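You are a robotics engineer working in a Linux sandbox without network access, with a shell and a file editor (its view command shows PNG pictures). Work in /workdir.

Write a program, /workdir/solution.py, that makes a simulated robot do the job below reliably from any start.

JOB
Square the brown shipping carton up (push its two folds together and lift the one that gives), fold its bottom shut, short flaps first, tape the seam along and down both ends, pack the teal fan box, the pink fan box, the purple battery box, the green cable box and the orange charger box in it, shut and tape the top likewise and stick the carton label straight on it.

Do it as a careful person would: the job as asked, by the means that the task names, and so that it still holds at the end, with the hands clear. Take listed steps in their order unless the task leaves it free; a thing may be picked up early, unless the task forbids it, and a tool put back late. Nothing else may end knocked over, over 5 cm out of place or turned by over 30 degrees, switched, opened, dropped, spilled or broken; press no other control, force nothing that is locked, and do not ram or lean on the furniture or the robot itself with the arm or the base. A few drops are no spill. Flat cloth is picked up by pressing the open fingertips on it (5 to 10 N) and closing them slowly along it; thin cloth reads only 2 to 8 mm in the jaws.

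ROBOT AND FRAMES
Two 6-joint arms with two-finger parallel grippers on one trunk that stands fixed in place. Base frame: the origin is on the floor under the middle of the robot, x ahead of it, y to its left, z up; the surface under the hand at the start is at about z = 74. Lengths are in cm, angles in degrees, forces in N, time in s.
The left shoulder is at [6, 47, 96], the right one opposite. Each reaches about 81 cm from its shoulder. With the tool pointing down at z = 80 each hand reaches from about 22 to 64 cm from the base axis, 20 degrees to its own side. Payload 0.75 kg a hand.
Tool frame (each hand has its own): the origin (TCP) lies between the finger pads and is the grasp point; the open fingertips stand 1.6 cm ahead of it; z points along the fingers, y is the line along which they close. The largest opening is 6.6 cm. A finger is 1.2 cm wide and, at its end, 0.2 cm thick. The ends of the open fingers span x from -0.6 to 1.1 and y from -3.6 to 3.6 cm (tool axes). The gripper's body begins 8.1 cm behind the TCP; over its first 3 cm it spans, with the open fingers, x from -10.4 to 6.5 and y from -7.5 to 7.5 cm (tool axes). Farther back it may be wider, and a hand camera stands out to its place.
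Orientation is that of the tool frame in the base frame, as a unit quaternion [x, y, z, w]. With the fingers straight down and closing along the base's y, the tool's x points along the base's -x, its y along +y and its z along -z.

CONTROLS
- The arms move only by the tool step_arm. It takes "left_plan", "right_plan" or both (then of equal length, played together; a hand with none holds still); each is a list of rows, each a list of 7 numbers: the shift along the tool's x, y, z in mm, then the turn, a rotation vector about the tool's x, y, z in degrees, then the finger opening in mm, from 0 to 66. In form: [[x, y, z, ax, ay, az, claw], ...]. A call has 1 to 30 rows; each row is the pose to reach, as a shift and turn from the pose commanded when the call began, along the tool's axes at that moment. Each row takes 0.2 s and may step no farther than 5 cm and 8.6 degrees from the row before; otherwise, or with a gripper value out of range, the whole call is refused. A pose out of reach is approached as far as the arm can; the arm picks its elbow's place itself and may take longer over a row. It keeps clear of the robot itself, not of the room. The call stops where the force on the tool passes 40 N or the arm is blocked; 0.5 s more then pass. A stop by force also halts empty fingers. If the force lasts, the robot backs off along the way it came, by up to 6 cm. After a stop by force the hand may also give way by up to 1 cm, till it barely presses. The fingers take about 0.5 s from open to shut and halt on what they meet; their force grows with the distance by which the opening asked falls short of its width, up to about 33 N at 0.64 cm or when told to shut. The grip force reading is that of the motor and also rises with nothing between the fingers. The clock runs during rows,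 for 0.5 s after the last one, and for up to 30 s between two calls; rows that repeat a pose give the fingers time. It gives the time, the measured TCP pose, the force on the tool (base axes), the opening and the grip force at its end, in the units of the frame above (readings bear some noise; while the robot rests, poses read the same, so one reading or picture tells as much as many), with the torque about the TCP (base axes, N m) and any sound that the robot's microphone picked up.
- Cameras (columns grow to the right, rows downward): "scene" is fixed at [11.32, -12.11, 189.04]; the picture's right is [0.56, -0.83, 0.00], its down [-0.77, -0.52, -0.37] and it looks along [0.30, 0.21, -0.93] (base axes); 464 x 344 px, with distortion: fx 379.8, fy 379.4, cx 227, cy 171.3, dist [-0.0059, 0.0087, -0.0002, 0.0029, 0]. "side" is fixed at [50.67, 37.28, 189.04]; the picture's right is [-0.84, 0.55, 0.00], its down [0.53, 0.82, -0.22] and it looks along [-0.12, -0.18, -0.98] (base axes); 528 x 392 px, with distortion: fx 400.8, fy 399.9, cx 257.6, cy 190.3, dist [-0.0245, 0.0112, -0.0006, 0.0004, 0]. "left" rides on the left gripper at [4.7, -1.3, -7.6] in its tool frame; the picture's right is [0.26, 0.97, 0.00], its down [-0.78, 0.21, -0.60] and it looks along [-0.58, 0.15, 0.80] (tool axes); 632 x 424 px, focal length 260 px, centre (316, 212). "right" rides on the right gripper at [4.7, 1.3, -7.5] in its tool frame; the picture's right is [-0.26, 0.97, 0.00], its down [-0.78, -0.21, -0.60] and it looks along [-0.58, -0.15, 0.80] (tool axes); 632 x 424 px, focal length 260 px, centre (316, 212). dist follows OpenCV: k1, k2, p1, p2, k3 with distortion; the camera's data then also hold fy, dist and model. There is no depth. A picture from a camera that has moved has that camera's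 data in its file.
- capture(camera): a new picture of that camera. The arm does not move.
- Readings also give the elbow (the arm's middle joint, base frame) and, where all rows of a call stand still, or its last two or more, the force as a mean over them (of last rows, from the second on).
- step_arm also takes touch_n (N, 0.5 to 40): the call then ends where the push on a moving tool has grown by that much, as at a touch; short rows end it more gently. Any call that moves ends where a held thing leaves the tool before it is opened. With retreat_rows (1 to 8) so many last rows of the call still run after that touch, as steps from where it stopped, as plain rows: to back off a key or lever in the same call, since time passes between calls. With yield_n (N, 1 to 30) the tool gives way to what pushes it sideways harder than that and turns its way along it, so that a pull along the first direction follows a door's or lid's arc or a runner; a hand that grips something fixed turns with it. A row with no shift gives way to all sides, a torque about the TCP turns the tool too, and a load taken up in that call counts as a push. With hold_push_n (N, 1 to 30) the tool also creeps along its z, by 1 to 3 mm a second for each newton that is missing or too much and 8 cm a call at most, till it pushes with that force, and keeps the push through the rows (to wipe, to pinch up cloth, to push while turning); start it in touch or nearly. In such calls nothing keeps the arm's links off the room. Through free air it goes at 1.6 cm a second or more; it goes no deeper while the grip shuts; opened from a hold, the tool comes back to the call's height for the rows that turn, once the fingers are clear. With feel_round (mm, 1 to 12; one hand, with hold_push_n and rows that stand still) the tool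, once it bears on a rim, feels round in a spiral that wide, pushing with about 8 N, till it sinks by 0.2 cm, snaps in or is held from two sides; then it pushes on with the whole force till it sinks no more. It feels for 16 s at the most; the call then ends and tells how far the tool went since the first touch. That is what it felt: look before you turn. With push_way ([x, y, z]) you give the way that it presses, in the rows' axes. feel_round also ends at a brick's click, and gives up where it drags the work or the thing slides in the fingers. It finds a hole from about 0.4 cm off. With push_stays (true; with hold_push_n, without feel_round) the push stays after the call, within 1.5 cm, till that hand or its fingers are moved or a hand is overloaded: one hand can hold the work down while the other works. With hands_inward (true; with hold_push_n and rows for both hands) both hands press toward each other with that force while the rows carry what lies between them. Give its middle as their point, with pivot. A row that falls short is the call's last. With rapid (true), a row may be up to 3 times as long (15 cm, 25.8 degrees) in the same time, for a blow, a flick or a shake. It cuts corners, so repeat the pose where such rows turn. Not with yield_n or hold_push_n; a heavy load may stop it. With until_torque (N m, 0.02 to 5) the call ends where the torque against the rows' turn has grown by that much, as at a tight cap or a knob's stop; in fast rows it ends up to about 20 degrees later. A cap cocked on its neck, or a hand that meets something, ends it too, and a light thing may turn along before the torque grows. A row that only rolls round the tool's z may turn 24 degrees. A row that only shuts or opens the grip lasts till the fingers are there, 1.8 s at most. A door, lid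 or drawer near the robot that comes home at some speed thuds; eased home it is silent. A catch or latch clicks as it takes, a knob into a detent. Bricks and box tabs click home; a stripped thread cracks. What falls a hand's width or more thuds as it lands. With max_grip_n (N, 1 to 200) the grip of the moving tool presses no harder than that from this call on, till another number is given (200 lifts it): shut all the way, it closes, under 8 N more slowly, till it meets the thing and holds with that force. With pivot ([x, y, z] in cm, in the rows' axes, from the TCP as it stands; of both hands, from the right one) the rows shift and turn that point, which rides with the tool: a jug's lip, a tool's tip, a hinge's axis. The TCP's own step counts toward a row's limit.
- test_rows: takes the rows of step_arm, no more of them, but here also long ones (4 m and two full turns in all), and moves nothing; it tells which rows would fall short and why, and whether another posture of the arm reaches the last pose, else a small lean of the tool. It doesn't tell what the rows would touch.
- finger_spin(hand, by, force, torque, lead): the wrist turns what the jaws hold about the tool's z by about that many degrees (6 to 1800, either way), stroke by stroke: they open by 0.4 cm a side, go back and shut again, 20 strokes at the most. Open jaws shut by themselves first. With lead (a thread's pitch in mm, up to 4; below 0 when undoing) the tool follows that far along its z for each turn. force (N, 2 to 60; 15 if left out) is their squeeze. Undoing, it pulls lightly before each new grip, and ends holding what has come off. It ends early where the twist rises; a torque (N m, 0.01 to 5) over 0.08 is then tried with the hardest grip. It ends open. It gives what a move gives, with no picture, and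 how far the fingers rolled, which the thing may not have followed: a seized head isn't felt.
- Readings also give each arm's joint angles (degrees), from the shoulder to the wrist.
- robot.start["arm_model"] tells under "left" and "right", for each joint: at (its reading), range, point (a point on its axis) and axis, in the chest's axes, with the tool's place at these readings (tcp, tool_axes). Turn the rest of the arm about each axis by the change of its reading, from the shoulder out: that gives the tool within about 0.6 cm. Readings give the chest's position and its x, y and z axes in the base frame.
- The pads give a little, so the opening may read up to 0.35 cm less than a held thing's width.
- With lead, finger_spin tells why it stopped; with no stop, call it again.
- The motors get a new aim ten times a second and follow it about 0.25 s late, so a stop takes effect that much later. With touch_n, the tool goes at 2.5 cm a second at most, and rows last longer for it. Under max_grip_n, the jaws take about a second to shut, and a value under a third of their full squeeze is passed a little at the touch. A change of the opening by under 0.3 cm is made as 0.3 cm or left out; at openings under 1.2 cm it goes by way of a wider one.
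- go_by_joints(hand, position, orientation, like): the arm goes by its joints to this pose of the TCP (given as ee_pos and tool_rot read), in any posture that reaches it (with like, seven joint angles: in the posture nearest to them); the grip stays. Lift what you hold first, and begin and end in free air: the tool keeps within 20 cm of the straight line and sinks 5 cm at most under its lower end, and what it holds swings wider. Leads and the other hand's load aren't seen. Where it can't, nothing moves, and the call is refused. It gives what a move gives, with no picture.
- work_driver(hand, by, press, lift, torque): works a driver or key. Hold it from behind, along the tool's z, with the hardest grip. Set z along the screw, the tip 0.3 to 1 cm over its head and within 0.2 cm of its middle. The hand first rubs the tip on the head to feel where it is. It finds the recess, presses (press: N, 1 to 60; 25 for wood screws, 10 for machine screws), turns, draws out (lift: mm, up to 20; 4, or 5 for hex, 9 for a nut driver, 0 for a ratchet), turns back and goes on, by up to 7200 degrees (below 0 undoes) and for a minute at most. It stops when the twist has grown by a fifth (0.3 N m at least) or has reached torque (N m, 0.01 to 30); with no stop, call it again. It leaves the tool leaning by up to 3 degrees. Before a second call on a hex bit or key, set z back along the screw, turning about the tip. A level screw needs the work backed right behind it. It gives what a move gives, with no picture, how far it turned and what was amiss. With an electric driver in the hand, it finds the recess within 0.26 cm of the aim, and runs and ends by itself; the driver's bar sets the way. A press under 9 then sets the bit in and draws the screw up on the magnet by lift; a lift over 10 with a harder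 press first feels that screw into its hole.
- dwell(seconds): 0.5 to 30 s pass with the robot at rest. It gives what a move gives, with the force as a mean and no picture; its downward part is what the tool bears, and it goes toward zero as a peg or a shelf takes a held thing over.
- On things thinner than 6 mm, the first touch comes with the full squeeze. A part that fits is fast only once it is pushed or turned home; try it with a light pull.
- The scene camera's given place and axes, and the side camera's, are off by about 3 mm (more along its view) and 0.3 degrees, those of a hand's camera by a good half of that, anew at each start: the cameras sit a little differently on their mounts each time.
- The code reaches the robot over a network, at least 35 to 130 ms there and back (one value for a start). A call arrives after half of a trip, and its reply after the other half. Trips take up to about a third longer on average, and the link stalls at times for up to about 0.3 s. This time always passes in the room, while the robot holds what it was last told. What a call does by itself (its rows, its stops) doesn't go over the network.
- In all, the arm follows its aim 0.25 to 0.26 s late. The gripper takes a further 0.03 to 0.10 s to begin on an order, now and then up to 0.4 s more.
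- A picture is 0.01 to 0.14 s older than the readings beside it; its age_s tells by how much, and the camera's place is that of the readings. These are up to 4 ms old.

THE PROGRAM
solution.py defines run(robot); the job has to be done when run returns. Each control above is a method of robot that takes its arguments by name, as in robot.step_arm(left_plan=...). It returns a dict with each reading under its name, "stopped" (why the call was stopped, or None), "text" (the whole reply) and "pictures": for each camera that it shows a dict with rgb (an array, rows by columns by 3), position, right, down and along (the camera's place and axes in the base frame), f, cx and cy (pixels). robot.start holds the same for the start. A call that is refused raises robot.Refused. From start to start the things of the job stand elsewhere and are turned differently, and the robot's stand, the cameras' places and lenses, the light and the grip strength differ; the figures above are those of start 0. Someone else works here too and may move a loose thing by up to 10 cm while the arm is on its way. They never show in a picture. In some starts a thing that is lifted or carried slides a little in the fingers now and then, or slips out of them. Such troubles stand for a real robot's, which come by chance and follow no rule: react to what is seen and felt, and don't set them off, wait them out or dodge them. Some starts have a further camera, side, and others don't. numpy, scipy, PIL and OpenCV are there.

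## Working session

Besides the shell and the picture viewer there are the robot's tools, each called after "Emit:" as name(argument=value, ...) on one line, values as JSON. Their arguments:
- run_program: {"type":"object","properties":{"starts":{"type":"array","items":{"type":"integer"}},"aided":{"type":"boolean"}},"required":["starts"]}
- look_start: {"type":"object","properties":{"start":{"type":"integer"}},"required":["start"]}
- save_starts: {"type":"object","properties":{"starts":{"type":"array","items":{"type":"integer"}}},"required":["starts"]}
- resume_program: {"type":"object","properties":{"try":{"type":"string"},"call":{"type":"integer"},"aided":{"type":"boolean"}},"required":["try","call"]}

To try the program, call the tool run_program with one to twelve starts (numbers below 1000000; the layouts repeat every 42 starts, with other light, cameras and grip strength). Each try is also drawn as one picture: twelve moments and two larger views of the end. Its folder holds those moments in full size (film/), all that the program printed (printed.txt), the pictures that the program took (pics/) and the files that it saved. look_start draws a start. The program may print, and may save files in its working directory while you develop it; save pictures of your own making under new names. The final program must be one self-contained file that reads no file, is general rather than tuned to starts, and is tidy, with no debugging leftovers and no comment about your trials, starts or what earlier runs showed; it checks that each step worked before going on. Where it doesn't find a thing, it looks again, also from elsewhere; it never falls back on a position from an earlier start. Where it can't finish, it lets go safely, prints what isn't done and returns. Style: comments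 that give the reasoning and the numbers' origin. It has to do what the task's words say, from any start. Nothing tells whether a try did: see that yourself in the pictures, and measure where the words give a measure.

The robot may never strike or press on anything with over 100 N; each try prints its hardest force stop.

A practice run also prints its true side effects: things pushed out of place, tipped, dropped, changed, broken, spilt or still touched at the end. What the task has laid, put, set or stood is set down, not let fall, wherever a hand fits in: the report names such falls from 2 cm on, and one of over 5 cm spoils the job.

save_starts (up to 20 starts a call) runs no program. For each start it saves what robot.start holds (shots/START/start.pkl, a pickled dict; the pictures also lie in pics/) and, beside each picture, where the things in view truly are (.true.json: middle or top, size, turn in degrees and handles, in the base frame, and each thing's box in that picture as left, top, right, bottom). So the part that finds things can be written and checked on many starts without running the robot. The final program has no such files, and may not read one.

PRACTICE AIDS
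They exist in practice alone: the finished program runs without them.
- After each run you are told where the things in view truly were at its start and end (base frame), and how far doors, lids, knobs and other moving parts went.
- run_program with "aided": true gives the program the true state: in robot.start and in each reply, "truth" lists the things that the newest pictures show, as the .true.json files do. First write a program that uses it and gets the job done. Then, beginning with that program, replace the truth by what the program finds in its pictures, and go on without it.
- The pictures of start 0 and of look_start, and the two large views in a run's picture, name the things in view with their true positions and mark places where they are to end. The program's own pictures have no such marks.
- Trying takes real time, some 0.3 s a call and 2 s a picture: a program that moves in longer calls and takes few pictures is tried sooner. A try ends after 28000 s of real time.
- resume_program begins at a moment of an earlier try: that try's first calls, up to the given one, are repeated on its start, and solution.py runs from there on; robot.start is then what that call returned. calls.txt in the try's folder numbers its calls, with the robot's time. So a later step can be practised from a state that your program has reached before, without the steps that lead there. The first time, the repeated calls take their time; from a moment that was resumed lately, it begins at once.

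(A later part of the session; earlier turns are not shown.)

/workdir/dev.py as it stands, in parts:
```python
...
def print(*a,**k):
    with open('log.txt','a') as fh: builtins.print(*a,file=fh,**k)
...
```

```bash
cd /workdir; cat src/2_eyes.py src/3_things.py
```

```text
# ---------------------------------------------------------------------------------------------
# Seeing
# ---------------------------------------------------------------------------------------------

def block(size, centre=(0, 0, 0)):
    """Points along the edges of a box."""
    grid = np.array(list(itertools.product((-1, -0.5, 0, 0.5, 1), repeat=3)))
    return grid[(np.abs(grid) == 1).sum(1) >= 2] * size / 2 + centre


def disc(radius, centre):
    return np.array([vec(cos(a), sin(a), 0) * radius + centre for a in range(0, 360, 20)])


def line(start, by):
    return np.linspace(start, start + by, 16)


def placed(place, *parts):
    return [place() + part @ place.axes.T for part in parts]


class View:
    """A picture with its camera's pose, and its pixels sorted by colour."""

    def __init__(self, picture, white):
        self.rgb = picture["rgb"]
        self.position = vec(*picture["position"])
        self.axes = np.column_stack([picture["right"], picture["down"], picture["along"]])
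        self.focal = vec(picture["f"], picture.get("fy", picture["f"]))
        self.centre = vec(picture["cx"], picture["cy"])
        self.lens = picture.get("dist", np.zeros(5))
        self.white = white
        self.sums = {}

    def project(self, points):
        """Pixel coordinates (a pixel's middle is at .5) and depth."""
        local = (points - self.position) @ self.axes
        x, y = (local[:, :2] / np.maximum(local[:, 2:], 0.1)).T
        k1, k2, p1, p2, k3 = self.lens
        r = np.minimum(x * x + y * y, 1.5)
        scale = 1 + r * (k1 + r * (k2 + r * k3))
        bent = np.column_stack([x * scale + 2 * p1 * x * y + p2 * (r + 2 * x * x),
                                y * scale + p1 * (r + 2 * y * y) + 2 * p2 * x * y])
        return bent * self.focal + self.centre, local[:, 2]

    def sample(self, image, points):
        """The image's values at these points (rows by columns by 3); 0 where they are out of view."""
        pixels, depth = self.project(points.reshape(-1, 3))
        pixels[depth < 2] = -10
        pixels = (np.clip(pixels, -10, 2000) - 0.5).astype(np.float32).reshape(*points.shape[:2], 2)
        return cv2.remap(image.astype(np.float32), pixels, None, cv2.INTER_LINEAR)

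    @cached_property
    def hsv(self):
        return cv2.split(cv2.cvtColor(cv2.GaussianBlur((self.rgb / self.white).astype(np.float32), (0, 0), 0.6),
                                      cv2.COLOR_RGB2HSV))

    @cached_property
    def masks(self):
        """The hue bands lie midway between the things' own hues."""
        hue, saturation, value = self.hsv
        coloured = (saturation > 0.24) & (saturation * value > 0.06)
        # The teal box is only some 20 degrees off the table's hue, so that is taken from the picture.
        teal = np.median(np.r_[hue[coloured & (hue > 140) & (hue < 175)], [163] * 500]) + 9
        bands = dict(red=(352, 373), brown=(13, 55), green=(65, 138), table=(138, teal), teal=(teal, 200),
                     purple=(245, 300), pink=(300, 352))
        masks = {name: coloured & ((hue - a) % 360 < b - a) for name, (a, b) in bands.items()}
        return dict(masks, orange=masks["brown"] & (hue < 29) & (saturation > 0.44), white=~coloured & (value > 0.62),
                    dark=~coloured & (value <= 0.62), none=np.zeros_like(coloured))

    def mask(self, *colours):
        return np.any([self.masks[colour] for colour in colours], axis=0)

    @property
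    def tan(self):
        """How deep a brown each pixel is: about 0.4 on the card and 0.7 on the tape."""
        return self.hsv[1] * self.masks["brown"]

    @property
    def shade(self):
        return -np.log(self.hsv[2] + 0.02)

    def band(self, image, points, across, width):
        """How far `across` from these points a band of this width stands out in the image, and by how much."""
        offsets, count = np.arange(-160, 161) / 20, int(width * 20)
        profile = self.sample(image, points[:, None] + offsets[:, None] * across).mean(0)
        inner, outer = (np.convolve(profile, np.ones(k), "same") for k in (count + 1, count + 17))
        contrast = (inner / (count + 1) - (outer - inner) / 16) * (np.abs(offsets) < 4)
        return offsets[contrast.argmax()], contrast.max()

    def votes(self, paint):
        """+1 on the thing's colours, -1 on those that it cannot have, 0 on what may hide it."""
        return self.mask(*paint[0]).astype(np.float32) - self.mask(*paint[1])

    def covered(self, paint, part):
        """The sum of the votes inside the outline of a convex part, to a fraction of a pixel."""
        if paint not in self.sums:
            self.sums[paint] = np.pad(np.cumsum(self.votes(paint), axis=1), ((0, 0), (1, 1)))
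        sums = self.sums[paint]
        pixels, depth = self.project(part)
        if (depth > 2).sum() < 3:
            return 0.0
        a = cv2.convexHull(pixels[depth > 2].astype(np.float32))[:, 0].astype(float)
        b = np.roll(a, 1, axis=0)
        y = np.arange(max(0, np.ceil(a[:, 1].min() * 2 - 0.5)), min(len(sums) * 2, a[:, 1].max() * 2 - 0.5)) / 2 + 0.25
        share = (y[:, None] - a[:, 1]) / (b[:, 1] - a[:, 1] + 1e-9)
        x, crosses = a[:, 0] + share * (b[:, 0] - a[:, 0]), (share >= 0) & (share <= 1)
        ends = np.clip([np.where(crosses, x, 1e4).min(1), np.where(crosses, x, -1e4).max(1)], 0, sums.shape[1] - 2)
        row, column = y.astype(int), ends.astype(int)
        at_ends = sums[row, column] + (ends - column) * (sums[row, column + 1] - sums[row, column])
        return float((at_ends[1] - at_ends[0]).sum() / 2)


def fit(views, paint, shape, guess, spread):
    """The numbers for which the outline of shape(*numbers) covers the thing's colours best.

    `spread` is how far each number may be from its guess: a coarse scan of that range keeps the
    simplex search that follows off a neighbour's edge.
    """
    guess, spread = vec(*guess), vec(*spread)

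    def cost(scaled):
        parts = shape(*(guess + scaled * spread))
        return 1e-3 * scaled @ scaled - sum(view.covered(paint, part) for view in views for part in parts)

    best = np.zeros(len(guess))
    for width in (1.0, 0.4):
        for axis in np.eye(len(guess)):
            best = min((best + axis * k for k in np.linspace(-width, width, 9)), key=cost)
    for size in (0.2, 0.05):
        best = minimize(cost, best, method="Nelder-Mead", options=dict(
            initial_simplex=np.vstack([best, best + size * np.eye(len(guess))]), xatol=0.004, fatol=1e9)).x
    return guess + best * spread


def evidence(views, paint, parts):
    """The share of the known pixels in the outline that are the thing's, and how many cm2 these are."""
    good = bad = area = 0.0
    for view in views:
        own = sum(view.covered((paint[0], ("none",)), part) for part in parts)
        good, bad = good + own, bad - sum(view.covered((("none",), paint[1]), part) for part in parts)
        area = max(area, own * (np.linalg.norm(parts[0].mean(0) - view.position) / view.focal[0]) ** 2)
    return good / max(good + bad, 1), area


class Eyes:
    """Takes pictures and puts their cameras where they truly are."""

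    def __init__(self, robot, arms):
        self.robot, self.arms = robot, arms
        self.white = {name: self.white_of(picture["rgb"]) for name, picture in robot.start["pictures"].items()}
        self.fixed = [name for name in self.white if name not in ("left", "right")]
        self.shift = {name: np.zeros(2) for name in self.fixed}

    @staticmethod
    def white_of(rgb):
        """A camera's white: the brightest of the nearly grey pixels, which are paper or wall."""
        pixels = rgb.reshape(-1, 3).astype(float)
        grey = pixels[pixels.min(1) > 0.72 * pixels.max(1)]
        low, high = np.percentile(grey.sum(1), [88, 98])
        return grey[(grey.sum(1) >= low) & (grey.sum(1) <= high)].mean(0)

    def picture(self, name):
        return self.robot.capture(camera=name)["pictures"][name]

    def room(self):
        """New views from the fixed cameras."""
        views = [View(self.picture(name), self.white[name]) for name in self.fixed]
        for name, view in zip(self.fixed, views):
            view.centre += self.shift[name]
        return views

    def line_up(self, views, paint, parts):
        """Shifts the fixed cameras' pictures so that they show these parts where the hands see them."""
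        for name, view in zip(self.fixed, views):
            def shape(right, down):
                slope = view.axes[:, :2] @ (vec(right, down) / view.focal)
                return [part + np.outer((part - view.position) @ view.axes[:, 2], slope) for part in parts]
            self.shift[name] = np.clip(fit([view], paint, shape, (0, 0), (5, 5)), -8, 8)
            view.centre += self.shift[name]

    def hand(self, arm):
        view = View(self.picture(arm.name), self.white[arm.name])
        view.position, view.axes = self.true_camera(arm, arm.angles, view, arm.offset, arm.mount)
        return view

    @staticmethod
    def true_camera(arm, angles, view, offset, mount):
        (read, read_axes), (true, true_axes) = arm.forward(angles), arm.forward(angles + offset)
        change = true_axes @ read_axes.T
        return true + change @ (view.position - read) + true_axes @ mount[:3], change @ view.axes @ turned(mount[3:])

    # Postures in which both hand cameras see the leaflet ahead, with the wrists bent so differently
    # that each joint's offset shows.
    CALIBRATION_POSTURES = np.array([[65, -25, 143, -76, 47, 91], [52, 8, 89, -29, 49, 18], [25, -2, 113, 56, 32, -74],
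                                     [70, -29, 143, -90, 34, -83], [82, 1, 122, -72, 73, -43]], float)
    # Expected size of the six offsets and of the camera's shift and turn, from the robot's description.
    CALIBRATION_SPREAD = vec(1.5, 0.4, 0.4, 2.5, 2.5, 2.5, 0.17, 0.17, 0.17, 0.17, 0.17, 0.17)

    def calibrate(self):
        """Finds the joints' offsets as those with which the rays to the same specks meet."""
        shots = []
        for posture in self.CALIBRATION_POSTURES:
            self.arms.move({arm: Way(*arm.forward(posture), OPEN, at=TCP) for arm in self.arms.both},
                           step=4, turn=8, swing=True, hold=1)
            for arm in self.arms.both:
                shots.append((arm, arm.angles, View(self.picture(arm.name), self.white[arm.name])))
        unknowns = self.adjust(shots, *self.match(shots))
        for arm, values in zip(self.arms.both, unknowns.reshape(2, 12)):
            arm.offset, arm.mount = values[:6], values[6:]
            arm.aim, arm.wanted = arm.aim + arm.offset, arm.wanted + arm.offset
            arm.way = Way(*arm.forward(arm.aim), OPEN, at=TCP)
            self.white[arm.name] = np.median([self.white_of(v.rgb) for a, _, v in shots if a is arm], axis=0)

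    @staticmethod
    def match(shots):
        """Specks seen in three or more shots: for each sighting its speck, its shot and its ray's slopes."""
        sift, matcher = cv2.SIFT_create(contrastThreshold=0.02, enable_precise_upscale=True), cv2.BFMatcher()
        slopes, looks = [], []
        for _, _, view in shots:
            points, look = sift.detectAndCompute(cv2.cvtColor(view.rgb, cv2.COLOR_RGB2GRAY), None)
            slopes.append((np.array([p.pt for p in points]) + 0.5 - view.centre) / view.focal)
            looks.append(np.sqrt(look / look.sum(1, keepdims=True)))
        groups = {}
        for i, j in itertools.combinations(range(len(shots)), 2):
            pairs = np.array([(m.queryIdx, m.trainIdx) for m, second in matcher.knnMatch(looks[i], looks[j], k=2)
                              if m.distance < 0.75 * second.distance]).reshape(-1, 2).astype(int)
            # Specks on the fingers stay put in the picture and tell nothing.
            pairs = pairs[np.linalg.norm(slopes[i][pairs[:, 0]] - slopes[j][pairs[:, 1]], axis=1) > 0.01]
            if len(pairs) < 12:
                continue
            _, agree = cv2.findEssentialMat(slopes[i][pairs[:, 0]], slopes[j][pairs[:, 1]], np.eye(3),
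                                            cv2.RANSAC, 0.999, 0.003)
            if agree is not None and agree.sum() >= 12:
                for a, b in pairs[agree.ravel() > 0]:
                    group = groups.get((i, a), frozenset({(i, a)})) | groups.get((j, b), frozenset({(j, b)}))
                    groups.update(dict.fromkeys(group, group))
        tracks = [g for g in set(groups.values()) if 3 <= len(g) == len({shot for shot, _ in g})]
        if len(tracks) < 30:
            raise Trouble("the hand cameras show too little to calibrate the arms by")
        seen = np.array([(k, shot, *slopes[shot][point]) for k, track in enumerate(tracks) for shot, point in track])
        return seen[:, 0].astype(int), seen[:, 1].astype(int), seen[:, 2:]

    def adjust(self, shots, speck, shot, slopes):
        """Bundle adjustment by Gauss-Newton steps; `width` is the miss (a slope) beyond which a sighting fades."""
        spread = np.tile(self.CALIBRATION_SPREAD, 2)
        unknowns = np.zeros(24)

        def cameras(values):
            own = dict(zip(self.arms.both, values.reshape(2, 12)))
            poses = [self.true_camera(arm, angles, view, own[arm][:6], own[arm][6:]) for arm, angles, view in shots]
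            return np.array([p for p, _ in poses])[shot], np.array([a for _, a in poses])[shot]

        def misses(origin, axes, points):
            local = np.einsum("nji,nj->ni", axes, points[speck] - origin)
            depth = np.maximum(local[:, 2:], 3)
            return local[:, :2] / depth - slopes, depth

        def per_speck(values):
            total = np.zeros((speck.max() + 1, *values.shape[1:]))
            np.add.at(total, speck, values)
            return total

        for width in vec(25, 15, 10, 6, 4, 3, 2, 2, 1.5, 1, 1, 1) / 260:
            origin, axes = cameras(unknowns)
            rays = np.einsum("nij,nj->ni", axes, np.c_[slopes, np.ones(len(slopes))])
            across = np.eye(3) - rays[:, :, None] * rays[:, None, :] / (rays ** 2).sum(1)[:, None, None]
            trust = np.ones(len(rays))
            for _ in range(5):
                weighted = across * (trust + 1e-6)[:, None, None]
                points = np.linalg.solve(per_speck(weighted) + 1e-9 * np.eye(3), per_speck(weighted @ origin[..., None]))[..., 0]
                miss, depth = misses(origin, axes, points)
                trust = (depth[:, 0] > 12) / (1 + (miss ** 2).sum(1) / width ** 2) ** 2
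            weight = (np.sqrt(trust * (per_speck(trust)[speck] > 1.5)) / (width / 2))[:, None, None]
            by_point = weight * np.stack([misses(origin, axes, points + 1e-3 * d)[0] - miss for d in np.eye(3)], 2) / 1e-3
            by_unknown = weight * np.stack([misses(*cameras(unknowns + 1e-3 * d), points)[0] - miss
                                            for d in np.eye(24)], 2) / 1e-3
            # The specks' own places are solved for and taken out (Schur complement).
            rest = np.concatenate([by_unknown, weight * miss[..., None]], axis=2)
            transposed = by_point.transpose(0, 2, 1)
            follow = np.linalg.solve(per_speck(transposed @ by_point) + 1e-6 * np.eye(3), per_speck(transposed @ rest))
            rest = (rest - by_point @ follow[speck]).reshape(-1, 25)
            unknowns -= np.linalg.solve(rest[:, :24].T @ rest[:, :24] + np.diag(spread ** -2),
                                        rest[:, :24].T @ rest[:, 24] + unknowns / spread ** 2)
        if (trust > 0.25).mean() < 0.4:
            raise Trouble("the hand cameras' pictures do not agree with one another")
        return unknowns


# ---------------------------------------------------------------------------------------------
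# The things. Sizes are measured on them; each has its own frame, with heights above the table.
# ---------------------------------------------------------------------------------------------

def table_grid(height):
    """Points a cm apart over the part of the table that the hands reach."""
    x, y = np.meshgrid(np.arange(14.0, 76), np.arange(-56.0, 70), indexing="ij")
    return np.dstack([x, y, np.full_like(x, TABLE + height)])


@dataclass(frozen=True)
class Thing:
    name: str
    paint: tuple        # its colours, and those that show where it is not
    parts: tuple        # its coloured parts, each a convex cloud of points
    patch: float        # half the width of the first part, by which it is sought
    area: float         # cm2 of its colours that a clear view shows at least
    period: float = 180
    share: float = 0.75  # of the outline that has its colours at least

    def shape(self, x, y, yaw):
        return placed(Place(x, y, yaw), *self.parts)

    def refine(self, views, guess, spread=(2, 2, 8)):
        """Its place near the guess, or None if what is there does not look like it."""
        x, y, yaw = fit(views, self.paint, self.shape, (guess.x, guess.y, guess.yaw), spread)
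        share, area = evidence(views, self.paint, self.shape(x, y, yaw))
        return Place(x, y, wrap(yaw, self.period)) if share > self.share and area > self.area else None

    def search(self, views, allowed=lambda points: True):
        """Its place anywhere on the table. Steep views count most, as low ones smear it along their line."""
        middle = self.parts[0].mean(0)
        grid = table_grid(middle[2])
        seen = sum(view.sample(view.mask(*self.paint[0]), grid) * view.axes[2, 2] ** 2 for view in views)
        spots = cv2.GaussianBlur(seen, (0, 0), self.patch) - cv2.GaussianBlur(seen, (0, 0), 2 * self.patch)
        spots *= allowed(grid)
        for _ in range(3):
            spot = grid[np.unravel_index(spots.argmax(), spots.shape)]
            guesses = [Place(*spot[:2], yaw).moved(*-middle[:2]) for yaw in np.arange(0, self.period, 6)]
            guess = max(guesses, key=lambda g: sum(view.covered(self.paint, part) for view in views
                                                   for part in placed(g, *self.parts)))
            place = self.refine(views, guess, (1 + self.patch, 1 + self.patch, 15))
            if place:
                return place
            spots[np.linalg.norm(grid - spot, axis=2) < 2 * self.patch] = 0
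        return None


def standing(size):
    return block(vec(*size), (0, 0, size[2] / 2))


FAN, SMALL, CHARGER = (18.4, 5.9, 6.6), (7.2, 4.0, 2.4), (7.0, 4.2, 3.4)
SIZES = dict(teal=FAN, pink=FAN, purple=SMALL, green=SMALL, orange=CHARGER)
BOXES = {colour: Thing(colour + " box", ((colour,), ("table",)), (standing(size),), size[1] / 2,
                       0.25 * size[0] * size[1]) for colour, size in SIZES.items()}

# From near by, over the dark table, a hand camera overexposes them, the orange one to a pale brown.
PALE_BOXES = {colour: replace(box, paint=(("brown" if colour == "orange" else colour, "white"), ("table",)))
              for colour, box in BOXES.items()}

CARD = ("brown",), ("table", "white")
FLAT_CARTON = Thing("flat carton", CARD, (standing((28.4, 42.7, 1.1)),), 10, 400)

# The tape gun lies on its side, x from the handle to the nose; its roll's hub and its handle are red.
GUN = Thing("tape gun", (("red",), ("table", "brown", "white")),
            (disc(3.7, (3.63, 0.85, 5.3)), block(vec(13.0, 2.15, 2.85), (-8.85, -1.8, 2.85))), 3, 35, 360)

LABEL_SIZE, LABEL_HEIGHT = vec(11.4, 7.6, 0), 7.5
LABEL = Thing("label", (("white",), ("table", "dark")), (block(LABEL_SIZE, (0, 0, LABEL_HEIGHT)),), 3, 40)

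# The squared carton, x across it and y along its seams: half its outer size, and its panels.
WIDE, LONG, WALL, FLAP = 9.35, 12.9, 10.1, 9.15
BOARD = 0.35  # the card's thickness; the folds lie in its inner face


def upper_edge(side, angle):
    """Of the carton lying open toward the robot, its end walls at `angle` to the table (90 is square)."""
    across = 2 * (WIDE - BOARD)
    return vec(0, side * (LONG - BOARD + BOARD * sin(angle)) - across * cos(angle), 2 * BOARD + across * sin(angle))


def tube(x, y, yaw, angle):
    section = [vec(0, LONG, 0), vec(0, -LONG, 0), upper_edge(1, angle), upper_edge(-1, angle)]
    return placed(Place(x, y, yaw), np.array([p + X * k * (WALL / 2 + FLAP) for p in section for k in (-1, 0, 1)]))


def carton(height, share=0.75):
    """The square carton with an outline this high, as its flaps stand."""
    return Thing("carton", CARD, (standing((2 * WIDE, 2 * LONG, height)),), 8, 200, share=share)


OPEN_CARTON = carton(BOARD + WALL + FLAP, 0.5)
# Lying open toward the robot, with its frame under the middle of its walls.
LYING_CARTON = Thing("carton", CARD, (standing((BOARD + WALL + FLAP, 2 * LONG, 2 * WIDE)) - X * (FLAP - BOARD) / 2,),
                     8, 200, 360)


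@dataclass(frozen=True)
class Block:
    """Something to keep clear of."""
    place: Place
    size: tuple

    def gap(self, points):
        beyond = np.abs(self.place.local(points)) - vec(*self.size) * (0.5, 0.5, 1)
        return np.linalg.norm(np.maximum(beyond, 0), axis=-1) + np.minimum(beyond.max(-1), 0)


def gun_blocks(gun):
    """Handle, roll (as an eight-pointed star within its circle's reach) and nose."""
    return [Block(gun.moved(-8.0, -1.2), (14.8, 3.4, 4.3)), Block(gun.moved(12.5, -3.6), (5.7, 5.2, 5.6)),
            *(Block(gun.moved(3.63, 0.85, a), (10.9, 4.5, 5.8)) for a in (0, 45, 90, 135))]


def feeder_block(label):
    return Block(label.moved(2.6), (11.8, 12.0, LABEL_HEIGHT))


# The robot's own base plate, with the margin that the robot keeps from it.
PLATE = Block(Place(0, 0), (35, 160, 14))
# The hand behind its fingers, in the tool's axes: their rail, the camera, the bracket opposite it, the wrist.
HAND_BODY = np.r_[block(vec(3.6, 15, 2.5), (0, 0, -9.35)), block(vec(2.3, 5, 2.2), (5.35, 0, -8.5)),
                  block(vec(4.9, 5.2, 4), (-7.95, 0, -11.5)), block(vec(6, 7, 6), (0, 0, -HAND))]
```

```bash
cd /workdir; cat src/4_bench.py src/5_carton.py
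```

```text
# ---------------------------------------------------------------------------------------------
# The bench: what stands where
# ---------------------------------------------------------------------------------------------

def looking(target, axes, distance):
    """Has the target in the half of the hand camera's picture that the fingers leave free."""
    return Way(target, axes, OPEN, at=vec(4.7, 0, -7.6) + distance * vec(-sin(17), 0, cos(17)))


class Bench:
    """Finds the things and keeps their places."""

    def __init__(self, robot):
        self.arms = Arms(robot)
        self.eyes = Eyes(robot, self.arms)
        self.left, self.right = self.both = self.arms.both
        self.move = self.arms.move
        self.carton = self.angle = self.spot = self.gun = self.label = None
        self.boxes = {}

    def lookout(self, arm, back=0):
        """High and to the side of the carton, looking at it and hiding little from the fixed cameras."""
        return looking(vec(37, 4, 80), pointing(-70 * arm.side, 62), 47 + back)

    def withdraw(self, *arms):
        self.move({arm: self.lookout(arm) for arm in arms}, step=4, turn=8, swing=True)

    def views(self, *arms):
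        return self.eyes.room() + [self.eyes.hand(arm) for arm in arms]

    def sweep(self, arm):
        """Views of this arm's side of the table from above, for what the fixed cameras miss."""
        for x, y in ((33, 40), (50, 36), (42, 20)):
            self.move({arm: looking(vec(x, y * arm.side, TABLE), DOWN, 42)}, step=4, turn=8, swing=True)
            yield self.eyes.hand(arm)

    def seek(self, thing, arm, views, allowed=lambda points: True):
        """The thing's place, if need be after looking from elsewhere."""
        place = thing.search(views, allowed)
        if place is None:
            views = list(self.sweep(arm))
            place = thing.search(views + self.eyes.room(), allowed)
            self.withdraw(arm)
        if place is None:
            raise Trouble(f"the {thing.name} is nowhere to be seen")
        return place

    def seek_box(self, colour, views):
        """The orange box is nearly the colour of the carton and of the leaflet's drawings; it is not sought there."""
        def allowed(points):
            beside = (np.abs(self.carton.local(points)[..., :2]) > self.footprint).any(-1)
            return (beside & (points[..., 1] > 8) & ((points[..., 0] < self.far) | (points[..., 1] > 28))
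                    if colour == "orange" else points[..., 1] > -15)
        return self.seek(BOXES[colour], self.left, views, allowed)

    def seek_gun(self, views):
        return self.seek(GUN, self.right, views, lambda points: points[..., 1] < 5)

    def seek_label(self, views):
        return self.seek(LABEL, self.right, views, lambda points: points[..., 1] < -18)

    def survey(self):
        """Calibrates the arms, lines the fixed cameras up with them on the flat carton, and finds all things."""
        self.arms.zero()
        self.eyes.calibrate()
        self.withdraw(*self.both)
        views = self.views(*self.both)
        rough = self.seek(FLAT_CARTON, self.right, views)
        self.carton, self.footprint = FLAT_CARTON.refine(views[-2:], rough) or rough, (15, 22)
        self.eyes.line_up(views, CARD, placed(self.carton, *FLAT_CARTON.parts))
        self.move({arm: looking(vec(41, 38 * arm.side, TABLE), DOWN, 45) for arm in self.both},
                  step=4, turn=8, swing=True)
        views += [self.eyes.hand(arm) for arm in self.both]
        self.measure_table(views)
        self.gun, self.label = self.seek_gun(views), self.seek_label(views)
        self.boxes = {colour: self.seek_box(colour, views) for colour in BOXES}
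        self.withdraw(*self.both)

    def measure_table(self, views):
        """The table's near edge, the wall 5 cm beyond its left end, and the leaflet's foot behind the carton."""
        grid = table_grid(0)
        green = np.max([view.sample(view.mask("table"), grid) for view in views[-2:]], axis=0)
        self.near = grid[np.argmax(green.mean(1) > 0.1), 0, 0]
        self.wall = grid[0, green.mean(0) > 0.1, 1].max(initial=55) + 5
        steepest = min(views[:len(self.eyes.fixed)], key=lambda view: view.axes[2, 2])
        paper = cv2.blur(steepest.sample(steepest.mask("white"), grid), (9, 3)) > 0.6
        paper &= (grid[..., 0] > 45) & (np.abs(grid[..., 1] - 5) < 20)
        self.far = grid[paper, 0].min(initial=76)

    def gap(self, points):
        """How far each point is from the loose things and the leaflet."""
        blocks = [*gun_blocks(self.gun), feeder_block(self.label),
                  *(Block(place, SIZES[colour]) for colour, place in self.boxes.items())]
        return np.min([self.far - points[..., 0], *(b.gap(points) for b in blocks)], axis=0)

    def roomiest(self, places, points, margin, cost):
        """Of these places the cheapest at which the points keep their margin, or come nearest to it."""
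        turns = {yaw: points @ rot(Z, yaw).T for yaw in {place.yaw for place in places}}
        lack = np.maximum(margin - self.gap(np.array([turns[p.yaw] + (p.x, p.y, TABLE) for p in places])), 0).max(1)
        best = np.argmin(20 * lack + [cost(place) for place in places])
        print('roomiest', places[best], lack[best])
        return places[best]

    def find_carton(self, thing, *arms, spread=(3, 3, 10)):
        """Looks where the carton was left, then as far around as someone may have moved it."""
        for attempt in range(3):
            views = self.views(*arms)
            place = thing.refine(views, self.carton, spread)
            if place is None or place.distance(self.carton) > 3:
                place = thing.refine(views, thing.refine(views, self.carton, (12, 12, 30)) or self.carton, spread)
            if place:
                self.carton = replace(place, yaw=self.carton.yaw + wrap(place.yaw - self.carton.yaw, 180))
                return views
            if arms:
                self.move({arm: self.lookout(arm, 3 + 3 * attempt) for arm in arms}, swing=True)
        raise Trouble("the carton does not look as it should by now")

    def approach(self, arm, thing, place, hover, seek):
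        """Hovers over the thing until a look from there finds it right under the hand."""
        for attempt in range(5):
            self.move({arm: hover(place)}, step=4, swing=True)
            self.arms.settle(arm)
            found = thing.refine([self.eyes.hand(arm)], place)
            print('approach', thing.name, *(np.round(list(vars(p).values()), 2) for p in (place, found) if p))
            if found and found.distance(place) < 1.5:
                hover(found)
                return found
            if found is None:
                self.withdraw(arm)
            place = found or seek(self.views(arm))
        raise Trouble(f"the {thing.name} is not found from near by")


# ---------------------------------------------------------------------------------------------
# Squaring, turning and tumbling the carton
# ---------------------------------------------------------------------------------------------

FLAT_HALF = 21.4  # from the flat carton's middle to a fold


def finger(side):
    """The end of one open finger, in the tool's axes."""
    return vec(0, side * OPEN / 2, 1.6)


class Handler(Bench):

    def make_room(self):
        """Slides the flat carton under two fingertips to where the hands fit in beside its folds."""
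        hands = np.array([(x, side * (FLAT_HALF + out), z) for x in (-1.5, 0, 1.5)
                          for side, out, z in ((1, 1.4, 0), (1, 3.4, 3), (1, 5.6, 6.4), (-1, 1.4, 0), (-1, 3.6, 5.6))])
        rim = np.array([(x, y, 0.5) for x in np.linspace(-14.2, 14.2, 13) for y in np.linspace(-FLAT_HALF, FLAT_HALF, 19)
                        if abs(x) > 14 or abs(y) > 21])

        def cost(place):
            effort = 0.3 * place.distance(now) + 0.02 * abs(place.yaw - now.yaw) + (4 + 3 * attempt) * (place != now)
            reach = max(place.x - 45, 0) + 2 * max(max(self.near + 11, 33) - place.x, 0)
            return effort + reach + 0.5 * max(abs(place.yaw) - 7, 0)

        def tip(arm, place, height, push=0 * Z):
            return Way(place(0, 13 * arm.side, height), DOWN, 0, push)

        for attempt in range(3):
            now = self.carton
            goal = self.roomiest([Place(now.x + dx, now.y + dy, now.yaw * share) for dx in range(-12, 9)
                                  for dy in np.arange(-9, 9.1, 0.5) for share in (0, 0.25, 0.5, 0.75, 1)],
                                 np.r_[hands, rim], 0.4, cost)
            if goal == now:
                return
            self.move({arm: tip(arm, now, 12) for arm in self.both}, swing=True)
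            self.move({arm: tip(arm, now, 3) for arm in self.both})
            # The table's friction, about half the push, is added along the way.
            drag = {arm: 2.5 * unit(tip(arm, goal, 0).point - tip(arm, now, 0).point) - 5 * Z for arm in self.both}
            self.move({arm: [tip(arm, now, 1, -5 * Z), tip(arm, goal, 1, drag[arm]), tip(arm, goal, 1),
                             tip(arm, goal, 4), tip(arm, goal, 12)] for arm in self.both}, step=1)
            self.withdraw(*self.both)
            self.carton = goal
            self.find_carton(FLAT_CARTON, *self.both, spread=(6, 6, 15))

    def on_edge(self, floor, angle, push=(0, 0), off=(0, 0)):
        """The open right hand astride the tube's upper edge: one pad beside it, one fingertip on top.

        `floor` is the wall that lies on the table; `push` and `off` are inward and upward.
        """
        tilt = np.interp(angle, (10, 30), (18, 24))
        depth = OPEN * sin(tilt)
        return Way(floor(*upper_edge(-1, angle) + (0, off[0] + depth * sin(tilt), off[1] - depth)),
                   floor.axes @ rot(X, tilt) @ DOWN, OPEN, floor.axes @ vec(0, *push), finger(-1))

    def at_fold(self, floor, angle, push, off=0.0, height=0.0):
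        """The left fingers as a stop at the fold that stays down, leaning clear of the rising wall."""
        return Way(floor(0, LONG - 0.1 + off, height + np.interp(angle, (10, 40), (0, 0.5))),
                   floor.axes @ rot(X, -max(19, angle - 50)) @ DOWN, 0, floor.axes @ vec(0, -push, -push / 8))

    def prise(self, force):
        """Pushes the folds together and lifts the right one; tells whether the carton gave.

        Flat, it is close to a dead centre: it opens only if the long walls take the push, so the
        left fingers lean until their tip meets the lower layer and the right ones bear on the upper.
        """
        floor = self.carton.moved(0, FLAT_HALF - LONG + BOARD)

        def go(*stations, **how):
            self.move({self.left: [self.at_fold(floor, *station) for station in stations],
                       self.right: [Way(floor(*upper_edge(-1, angle) + (0, 0.3 - off, height - 1.3)),
                                        floor.axes @ rot(X, 3 + 0.5 * angle) @ DOWN, 0, floor.axes @ Y * push)
                                    for angle, push, off, height in stations]}, **how)

        go((2, 0, 1, 12), swing=True)
        go((2, 0, 1, 3))
        self.arms.settle(*self.both)
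        go((2, 0, 1, -0.1), (2, 2, 0, -0.1), (2, 8, 0, 0), (2, force, 0, 0), (8, force, 0, 0), step=0.6, hold=2)
        go((12, 18, 0, 0), (17, 14, 0, 0), (25, 10, 0, 0), (45, 6, 0, 0), step=0.8)
        # Opened to 45 degrees, the folds are 2.8 cm closer than those of a carton lifted flat.
        opened = np.linalg.norm(self.left.here().point - self.right.here().point) < 2 * FLAT_HALF - 1.6
        if opened:
            go((62, 5, 0, 0), (45, 2, 0, 0), (30, 0, 0, 0), (15, 0, 1.3, 0), step=1.5, touching=True)
            self.move({self.right: self.right.way.shifted(7 * Z)})
            self.carton = floor
        else:
            go((25, 6, 0, 0), (2, 6, 0, 0), (2, 0, 1, 0), (2, 0, 1, 12), step=1.5)
            self.withdraw(*self.both)
        return opened

    def open_up(self, sagged):
        """Raises the tube against the left fingers, sliding it along to give them room, and holds it."""
        floor = self.carton
        for height, swing in ((9, True), (-0.2, False)):
            self.move({self.left: self.at_fold(floor, sagged, 0, 0.8, height),
                       self.right: self.on_edge(floor, sagged, off=(-1, height))}, step=2, swing=swing, touching=not swing)
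        slide = np.clip(floor.y - 3, 0, 16.5)
        stations = [(floor.moved(0, np.interp(angle, (max(sagged, 25), 80), (0, -slide))), angle, 5)
                    for angle in np.linspace(sagged, 80, 6)]
        self.move({self.left: [self.at_fold(*station) for station in stations],
                   self.right: [self.on_edge(at, angle, (push, 0), (0, 0.3)) for at, angle, push in stations]},
                  step=1, turn=4)
        self.carton = stations[-1][0]
        self.move({self.right: self.on_edge(self.carton, 80, (3, -8))})
        aside = self.at_fold(self.carton, 80, 0, 3, 3)
        self.move({self.left: [self.at_fold(self.carton, 80, 0, 1.5, 1.5), aside, aside.shifted(19 * Z)]})

    def overbend(self, start):
        """The left fingertips lean the tube over to the folds' limit of 135 degrees and let the card set.

        Held there for some seconds, it springs back by just the 45 degrees to square.
        """
        def on_top(angle, push=0.0, height=0.0):
            return Way(self.carton(*upper_edge(1, angle) + (0, -5, height)), self.carton.axes @ DOWN, 0, -push * Z)

        self.move({self.left: on_top(start, 0, 4)}, swing=True)
        self.move({self.left: on_top(start, 7)}, step=1)
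        if self.right.way.push.any():
            self.move({self.right: [self.on_edge(self.carton, start, off=off) for off in ((-1, 1), (-5, 7))]})
        self.move({self.left: [on_top(a, np.interp(a, (100, 125), (7, 2))) for a in np.linspace(start, 137, 8)]}, step=1)
        self.arms.wait(6)
        self.move({self.left: [*(on_top(a, 2) for a in np.linspace(135, 93, 6)), on_top(93, 0, 1), on_top(93, 0, 6)]}, step=1)
        self.withdraw(*self.both)

    def find_tube(self):
        views = self.views(*self.both)
        numbers = self.carton.x, self.carton.y, self.carton.yaw, 80
        for spread in ((8, 8, 15, 70), (2, 2, 5, 10)):
            numbers = fit(views, CARD, tube, numbers, spread)
        self.carton, self.angle = Place(*numbers[:3]), numbers[3]
        print('tube', np.round(numbers, 1))

    def square(self):
        for force in (22, 26, 28, 28):
            self.find_carton(FLAT_CARTON, *self.both)
            self.make_room()
            if self.prise(force):
                break
        else:
            raise Trouble("the flat carton does not open")
        self.angle = 11
        for _ in range(4):
            if self.angle < 65:
                self.open_up(self.angle)
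            self.overbend(80 if self.angle < 65 else self.angle)
            self.find_tube()
            if abs(self.angle - 90) < 9:
                return
        raise Trouble("the carton does not stay square")

    def on_flap_edge(self, arm, place, foot, pitch, height, claw, back=0.0, angle=90):
        """A hand at the short flap that faces the robot while the carton lies; at a pitch of 90 it stands.

        `foot` is how far the carton reaches from its walls' middle to the end that it will stand on.
        The hands are nearly level and high on the flaps: so they pass over the robot's base plate
        at first, and are still within reach at the end.
        """
        frame, skew = place.axes @ rot(Y, pitch), rot(X, angle - 90)
        middle = place(0, 0, WIDE * cos(pitch) + foot * sin(pitch) + height)
        point = vec(2.6 - WALL / 2 - FLAP, arm.side * (LONG - BOARD / 2), -WIDE) + skew @ Z * (WIDE + 6.6)
        return Way(middle + frame @ point, frame @ skew @ pointing(0, 4), claw, at=TCP).backed(back)

    def choose_spot(self, nearest, foot=None):
        """Where the standing carton is worked on: well on the table, in reach and with room to turn it."""
        def cost(place):
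            beyond = bool(foot) and self.right.solve(self.on_flap_edge(self.right, place, foot, 90, 0.5, 0)) is None
            return 0.3 * abs(place.y - 4) + 0.4 * place.x + 6 * max(self.near + 10.2 - place.x, 0) + 100 * beyond

        self.spot = self.roomiest([Place(x, y) for x in np.arange(nearest, 45, 0.5) for y in np.arange(-4, 14, 0.5)],
                                  np.r_[disc(16.2, (0, 0, 0.5)), disc(17.5, (0, 0, 6))], 0.5, cost)

    def stand_up(self, foot, first=0):
        """Pinches the short flaps of the carton, which lies or stands at the `first` pitch, and stands it on the spot."""
        start = self.carton

        def go(*stations, **how):
            self.move({arm: [self.on_flap_edge(arm, place, foot, *rest) for place, *rest in stations]
                       for arm in self.both}, **how)

        go((start, first, 8 * cos(first), 5, 6, self.angle), swing=True)
        go((start, first, 0, 5, 6, self.angle))
        go((start, first, 0, 5, 0, self.angle), step=1.5)
        self.arms.grip(0, *self.both)
        go((start, first, 1.5, 0), *((start.toward(self.spot, share), first + share * (90 - first),
                                      np.interp(share, (0.83, 1), (1.5, 0.4)), 0) for share in np.arange(1, 10) / 9),
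           step=2, turn=6)
        go((self.spot, 90, -0.3, 0), step=0.4, hold=2, touching=True)
        self.arms.grip(4, *self.both)
        self.move({arm: [replace(arm.way.shifted(vec(-4, 0, 0.5)), axes=pointing(0, 80)),
                         replace(arm.way.shifted(vec(-6, 0, 6)), axes=pointing(0, 65))] for arm in self.both}, step=2)
        self.withdraw(*self.both)
        self.carton, self.angle = self.spot, 90

    def stand_on_head(self):
        self.choose_spot(34, WALL / 2 + FLAP)
        self.stand_up(WALL / 2 + FLAP)
        self.find_carton(carton(WALL + 2 * FLAP, 0.4), *self.both)

    def lay_over(self):
        """Tips the carton, taped end away from the robot, onto its side; its end walls now bear a squeeze."""
        self.choose_spot(38.5, WALL / 2 + BOARD)
        start = self.carton
        goal = Place(self.spot.x + 1, self.spot.y)

        def station(arm, pitch, height, out=0.0, push=0.0):
            place = start.toward(goal, min(pitch / 40, 1))
            frame, outward = place.axes @ rot(Y, pitch), place.axes @ Y * arm.side
            middle = place(0, 0, (WALL / 2 + FLAP) * cos(pitch) + WIDE * sin(pitch) + height)
            return Way(middle + frame @ vec(-5, 0, -1) + outward * (LONG + out),
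                       place.axes @ rot(X, 6 * arm.side) @ rot(Y, 0.87 * pitch + 10) @ pointing(-90 * arm.side, 0),
                       OPEN, -push * outward, vec(0, 0, 1.6))

        def go(*stations, **how):
            self.move({arm: [station(arm, *numbers) for numbers in stations] for arm in self.both}, **how)

        go((0, 8, 4), swing=True)
        go((0, 0, 3))
        go((0, 0, 0), (0, 0, 0, 10), step=0.8, hold=1)
        go((0, 3, 0, 10), step=1.2)
        go(*((pitch, 3, 0, 10) for pitch in range(10, 91, 20)), step=2)
        go((90, -0.5, 0, 10), step=1, hold=1)
        go((90, 0, 0.5), (90, 0, 3), step=1.2)
        go((90, 15, 6))
        self.withdraw(*self.both)
        self.carton, self.angle = goal, 90
        self.find_carton(LYING_CARTON, *self.both, spread=(5, 3, 10))

    def stand_upright(self):
        self.stand_up(WALL / 2 + BOARD)
        self.find_carton(OPEN_CARTON, *self.both)

    def twist_to(self, goal, top, wall):
        """Turns the shut carton between open fingertips, the left ones on the wall that faces `wall`.

        They slide on the card, so only their push turns it; packed, it needs them toward opposite corners.
        """
        start = self.carton
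        squeeze, aside, dip = (7, 0, 58) if self.boxes else (15, 2.5 * np.clip((goal.yaw - start.yaw) / 20, -1, 1), 68)

        def on_wall(arm, place, out, height=0.0, push=0.0):
            azimuth = place.yaw + wall + (0 if arm is self.left else 180)
            normal, along, _ = rot(Z, azimuth).T
            point = place(0, 0, top - 2.5 + height) + normal * ((LONG if wall % 180 else WIDE) + out) - along * aside
            return arm.reaching(Way(point, pointing(azimuth + 180, dip), OPEN, -push * normal))

        def go(*stations, **how):
            self.move({arm: [on_wall(arm, *station) for station in stations] for arm in self.both}, **how)

        go((start, 2, 7), swing=True)
        go((start, 2.5, 4.5), (start, 2))
        go(*((start.toward(goal, share), 0, 0, squeeze) for share in np.linspace(0, 1, 10)), step=1.3)
        go((goal, 1.2), (goal, 2, 4), (goal, 2, 7))
        self.carton = goal
        self.withdraw(*self.both)
        self.find_carton(carton(top), *self.both, spread=(3, 3, 15))

    def turn_round(self, top):
        """By 180 degrees in three strokes, so that the other end faces the right hand."""
        for wall, yaw in ((90, 45), (0, 135), (-90, 180)):
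            self.twist_to(replace(self.spot, yaw=yaw), top, wall)
        if abs(self.carton.yaw - 180) > 8:
            self.twist_to(replace(self.spot, yaw=180), top, -90)
        self.carton = self.carton.moved(yaw=-180)
```

```bash
cd /workdir; cat src/6_flaps.py src/8_pack.py; ls start0 start0/pics; cat start0/pics/000_scene.true.json 2>/dev/null | head -c 5000
```

```text
# ---------------------------------------------------------------------------------------------
# Folding the flaps
# ---------------------------------------------------------------------------------------------

def on_flap(hinge, inward, angle, radius, off):
    """The point `off` outside a flap that is folded in by `angle` from upright."""
    return hinge + radius * (sin(angle) * inward + cos(angle) * Z) + off * (sin(angle) * Z - cos(angle) * inward)


class Folder(Handler):
    """`rim` is the height of the long flaps' folds; those of the short ones lie a card's thickness lower."""

    def tip(self, point, azimuth, dip, roll=0, claw=0.0, down=0.0):
        """A hand in the carton's frame. Of an open one the finger farther from the robot is placed."""
        return Way(self.carton(*point), self.carton.axes @ pointing(azimuth, dip, roll), claw, -down * Z,
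                   vec(0, -np.sign(azimuth) * claw / 2, TIP[2]))

    def crease_short_flaps(self, rim):
        """Folds both in at once, so that the pushes cancel, and holds them past level to set."""
        def station(arm, angle, radius=6.5, off=0.5):
            point = on_flap(vec(0, arm.side * (LONG - BOARD), rim - BOARD), -arm.side * Y, angle, radius, off)
            return self.tip(point, -90 * arm.side, 56)

        self.move({arm: station(arm, 0, 13, 3.5) for arm in self.both}, swing=True)
        self.move({arm: [station(arm, 0, 7, 3.5), *(station(arm, a) for a in np.linspace(0, 106, 10))]
                   for arm in self.both}, step=1.5, touching=True)
        self.arms.wait(4)
        self.move({arm: [station(arm, 90, 6, 1), station(arm, 90, 4.5, 6)] for arm in self.both}, step=2)

    def fold_long_flaps(self, rim):
        """Ends with the left fingertips on both long flaps, astride the seam.

        The short flaps spring up by 30 degrees or more and would jam the long ones. So each hand holds
        one down, and the right hand's free finger starts the near long flap over them. The carton is
        so light that a flap only folds while one of the hands presses it onto the table.
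        """
        left, right = self.both

        def on_short(height, down=0.0):
            return self.tip((4, LONG - 4.5, rim + height), -90, 30, down=down)

        def astride(x, height, roll, claw=OPEN, deep=3.6, down=0.0):
            return self.tip((x, deep + BOARD - LONG, rim + height), 90, 30, roll, claw, down)

        def on_long(side, angle, y, radius, dip, roll=0, claw=OPEN, force=3.0):
            """The outer fingertip on the far (side 1) or near long flap, pushing square to it."""
            hinge = vec(side * (WIDE - BOARD), y, rim)
            way = self.tip(on_flap(hinge, -side * X, angle, radius, 0.4), -90 * side, dip, roll, claw)
            return replace(way, at=vec(0, claw / 2, TIP[2]),
                           push=self.carton.axes @ on_flap(0 * Z, -side * X, angle, 0, -force))

        self.move({left: on_short(9), right: astride(-4.5, 10, 0, OPEN, -3)}, swing=True)
        self.move({left: [on_short(7), on_short(5)], right: [astride(-4.5, 7, 0, deep=-3), astride(-4.5, 4.5, 0, deep=2)]})
        # Behind their tips the fingers bear on the end walls' rims.
        self.move({left: [on_short(-0.8), on_short(-1.1, 14)],
                   right: [astride(-4.5, -0.8, 0), astride(-4.5, -1.1, 0, down=12)]}, step=1.2, hold=1)
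        # The inner finger rolls on the rim like a wheel, so that it does not drag the carton.
        self.move({right: [astride(x, height, roll, claw, down=12) for x, height, roll, claw in (
            (-4.1, -0.8, 30, OPEN), (-3.6, -0.5, 60, OPEN), (-3.1, -0.3, 85, OPEN), (-3, -0.3, 85, 5.6),
            (-3, -0.3, 85, 4.6))]}, step=0.8, turn=6)
        # Under 45 degrees the short flaps would wedge it, so the outer finger stays on it all the way down.
        self.move({right: [on_long(-1, angle, -6.7, 6.6, 30, roll, claw) for angle, roll, claw in (
            (57, 75, 4.4), (59, 55, 4.8), (61, 45, 5.3), (63, 35, 5.8), (75, 15, 5.8), (85, 0, 5.8))]}, step=0.8, turn=6)
        self.move({right: [*(on_long(-1, 90, -6.7, 6.4, 40, -10, claw, 5) for claw in (5.8, 4.4, 3, 1.5, 0)),
                           on_long(-1, 90, -6.7, 6.4, 45, 0, 0, 12)]}, step=0.8, turn=6)
        self.move({left: [on_short(2), self.tip((4, 17, rim + 8), -90, 48), on_long(1, -20, 17, 7.5, 48, force=0),
                          on_long(1, -20, 7, 7.5, 48, force=0)]}, step=2)
        self.move({left: [*(on_long(1, angle, 7, np.interp(angle, (50, 90), (7.2, 6)), 48) for angle in range(-5, 86, 15)),
                          on_long(1, 90, 7, 5.8, 48, force=12)]}, step=1.2)
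        free = right.way.shifted(2 * Z, push=0 * Z)
        self.move({right: [free, free.backed(9)]}, step=2)


# ---------------------------------------------------------------------------------------------
# Packing
# ---------------------------------------------------------------------------------------------

FLOOR = 0.75  # the folded bottom flaps
SHELF = FLOOR + FAN[2]


@dataclass(frozen=True)
class Berth:
    """How a box is gripped, and where the middle of its bottom goes in the carton."""
    size: tuple
    point: np.ndarray
    axes: np.ndarray
    depth: float      # of the fingertips under the box's top
    dip: float = 90   # of the hand, along the box
    along: float = 0  # of the fingers from the box's middle

    @property
    def tips(self):
        return vec(self.along, 0, self.size[2] - self.depth)

    def holding(self, point, axes, claw=0.0):
        """The hand with the box's bottom at this point."""
        grip = pointing(0, self.dip)
        return Way(point, axes @ grip, claw, at=TIP - self.tips @ grip)

    def taking(self, box, lean, claw):
        """The hand at the standing box. If it leans sideways, the box tips square to the jaws as they shut."""
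        return Way(box(*self.tips + Z * claw / 4 * abs(sin(lean))), box.axes @ rot(X, lean) @ pointing(0, self.dip), claw)

    def eyeing(self, box):
        """Turned as for the grip, so that the arm's errors are the same in the look and in the grip."""
        return looking(box(0, 0, self.size[2]), box.axes @ pointing(0, self.dip), 31 - self.size[2])

    def tilted(self, by):
        """Gripped at another dip. In the carton the hand stands as before, so the box lands on one end."""
        axes = self.axes @ rot(Y, -by)
        rise = self.size[0] / 2 * (abs(axes[2, 0]) - abs(self.axes[2, 0]))
        return replace(self, dip=self.dip + by, axes=axes, point=self.point + rise * Z)


# The hand is nearly as wide as the carton, so the fans go in leaning and rock back against the long
# walls. The flat boxes lie on them, between the short flaps' ends. The charger box is too high for
# that; the fingers only just enter the gap between the fans, so it hangs from one end to reach down.
BERTHS = dict(teal=Berth(FAN, vec(5.7, 0, FLOOR + 1.0), rot(Y, -20) @ rot(Z, -90), 3.3),
              pink=Berth(FAN, vec(-5.7, 0, FLOOR + 1.0), rot(Y, 20) @ rot(Z, -90), 3.3),
              purple=Berth(SMALL, vec(4.6, -0.7, SHELF), rot(Z, 0), 1.7, 75),
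              green=Berth(SMALL, vec(-4.6, -0.7, SHELF), rot(Z, 180), 1.7, 75),
              orange=Berth(CHARGER, vec(0, 5.8, 2.5), rot(X, -30) @ rot(Z, -90), 1.1, 120, 2.5))
OVER_FLAPS = BOARD + WALL + FLAP + 2.5


class Packer(Taper):

    def choose_grip(self, colour, box):
        """Either end ahead, and leaning no more than keeps the hand off the robot, the carton and the wall."""
        blocks = PLATE, Block(self.carton, (2 * WIDE + 1, 2 * LONG + 1, OVER_FLAPS))
        leans = (0,) if SIZES[colour] == FAN else (0, -7, 7, -14, 14)

        def cost(grip):
            place, berth, lean = grip
            ways = berth.taking(place, lean, OPEN), self.left.reaching(berth.eyeing(place))
            angles = [self.left.solve(way, spare=2) for way in ways]
            if any(q is None for q in angles):
                return np.inf
            body = np.vstack([way.tcp + HAND_BODY @ way.axes.T for way in ways])
            lack = max(1 - min(self.wall - 1 - body[:, 1].max(), *(b.gap(body).min() for b in blocks)), 0)
            return 30 * lack + abs(berth.dip - BERTHS[colour].dip) + 1.5 * abs(lean) + abs(angles[0][5]) / 30

        return min(itertools.product((box, box.moved(yaw=180)), (BERTHS[colour].tilted(by) for by in (0, -7, 7, -14, 14)),
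                                     leans), key=cost)

    def holds(self, colour):
        """The pads give by up to 0.35 cm."""
        return self.left.way.claw == 0 and -0.55 < self.left.opening - SIZES[colour][1] < 0.25

    def lift(self):
        """Takes the left hand straight up, until what it holds is over the carton's flaps."""
        way = replace(self.left.way, push=0 * Z)
        heights = np.linspace(0, max(TABLE + OVER_FLAPS + 3 - (way.tcp + way.axes @ TIP)[2], 0), 5)
        self.move({self.left: [self.left.reaching(way.shifted(height * Z)) for height in heights[1:]]}, step=2.5)

    def pick(self, colour):
        """Grips the box and tells its berth."""
        left, size = self.left, SIZES[colour]

        def hover(box):
            self.boxes[colour] = box
            place, berth, _ = self.choose_grip(colour, box)
            return left.reaching(berth.eyeing(place))

        self.approach(left, PALE_BOXES[colour], self.boxes[colour], hover, lambda views: self.seek_box(colour, views))
        place, berth, lean = self.choose_grip(colour, self.boxes[colour])
        grip = berth.taking(place, lean, min(size[1] + 1.5 + abs(lean) / 20, OPEN))
        print('grip', colour, place, berth.dip, lean)
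        self.move({left: left.reaching(grip.backed(berth.depth + 1.5))})
        self.arms.settle(left, within=0.12)
        self.move({left: grip}, step=1, touch_n=8)
        if (left.here().point - grip.point)[2] < 0.6:
            self.arms.grip(0, left)
        if not self.holds(colour):
            self.arms.grip(grip.claw, left)
            raise Trouble(f"the fingers missed the {colour} box")
        return berth

    def stow(self, berth):
        left = self.left

        def station(height, inward=0.0):
            point = berth.point + vec(-inward * np.sign(berth.point[0]), 0, height)
            return berth.holding(self.carton(*point), self.carton.axes @ berth.axes)

        self.find_carton(OPEN_CARTON, self.right)
        upright = pointing(self.carton.yaw + heading(berth.axes @ X), 90) @ pointing(0, berth.dip).T
        above = left.reaching(berth.holding(self.carton(0, berth.point[1] / 2 + 1, OVER_FLAPS), upright))
        self.move({left: above}, swing=True)
        self.move({left: station(8, 0.8)}, step=2)
        self.move({left: station(1.5)}, step=1)
        self.move({left: station(-0.3)}, step=0.6, touching=True)
        self.arms.grip(min(berth.size[1] + 0.7, OPEN), left)
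        self.move({left: left.way.backed(berth.depth + 1)}, step=1, touching=True)
        self.move({left: left.reaching(replace(above, claw=None, at=TIP))})

    def pack(self, colour):
        for attempt in range(6):
            try:
                if not self.holds(colour):
                    berth = self.pick(colour)
                self.lift()
                return self.stow(berth)
            except Trouble as trouble:
                print('retry', trouble)
                if attempt == 5:
                    raise
                self.lift()
start0:
pics

start0/pics:
000_left.json
000_left.png
000_right.json
000_right.png
000_scene.json
000_scene.png
000_side.json
000_side.png
```

View /workdir/start0/pics/000_scene.png

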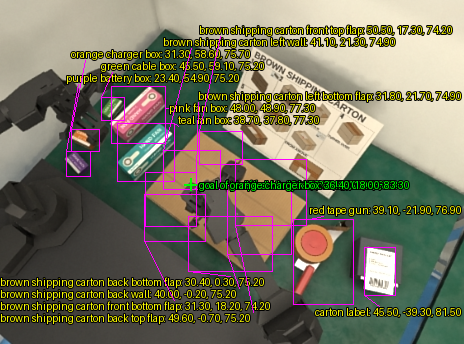

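```bash
cd /workdir; ls shots/13 shots/13/pics; python3 - <<'E'
import json,glob
for f in sorted(glob.glob('shots/13/pics/*scene*.true.json')):
    for t in json.load(open(f)) if isinstance(json.load(open(f)),list) else json.load(open(f)).values():
        print(json.dumps(t)[:420])
E
ls runs | tail -5; ls runs/109*; ls tmp
```

```text
shots/13:
pics
start.pkl

shots/13/pics:
000_left.json
000_left.png
000_left.true.json
000_right.json
000_right.png
000_right.true.json
000_scene.json
000_scene.png
000_scene.true.json
000_side.json
000_side.png
000_side.true.json
0.0
[{"name": "brown shipping carton", "centre": [31.7, 21.4, 74.2], "size": [25.0, 10.1, 0.4], "yaw": -85.0, "tilt": 0, "foot_top_z": [74.0, 74.3]}, {"name": "teal fan box", "centre": [54.3, 35.9, 77.3], "size": [18.4, 5.9, 6.6], "yaw": 176.0, "tilt": 0, "foot_top_z": [74.0, 80.6], "box": [267, 128, 327, 161]}, {"name": "brown shipping carton inside", "top": [27.3, 21.0, 83.3], "size": [23.8, 16.8], "yaw": -85.0}, {"nam
105_start13
106_start13
107_start13
108_start13
109_start13
calls.txt
ck10.pkl
ck11.pkl
ck12.pkl
ck13.pkl
ck14.pkl
ck15.pkl
film
film.png
log.txt
peek0.png
peek1.png
peek2.png
pics
printed.txt
solution.py
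views.pkl
a.png
ba.py
ba2.py
band.py
calA.pkl
cal_prog.py
calfit.py
cls.py
colours.py
db.py
dbg.py
design.py
design2.py
dry
exp_shove.py
exp_tape.py
fl.py
gauge.py
hues.py
lay.py
layouts.pkl
m1.png
m2.png
mont.py
mv.py
pal.py
pk.py
plate.py
rg.py
room.py
rp.py
scene.png
side.png
stiff.py
stiff2.py
summ.py
t1.py
t2.py
t3.py
t4.py
t5.py
tr0.pkl
tr13.pkl
tr5.pkl
walls.py
```

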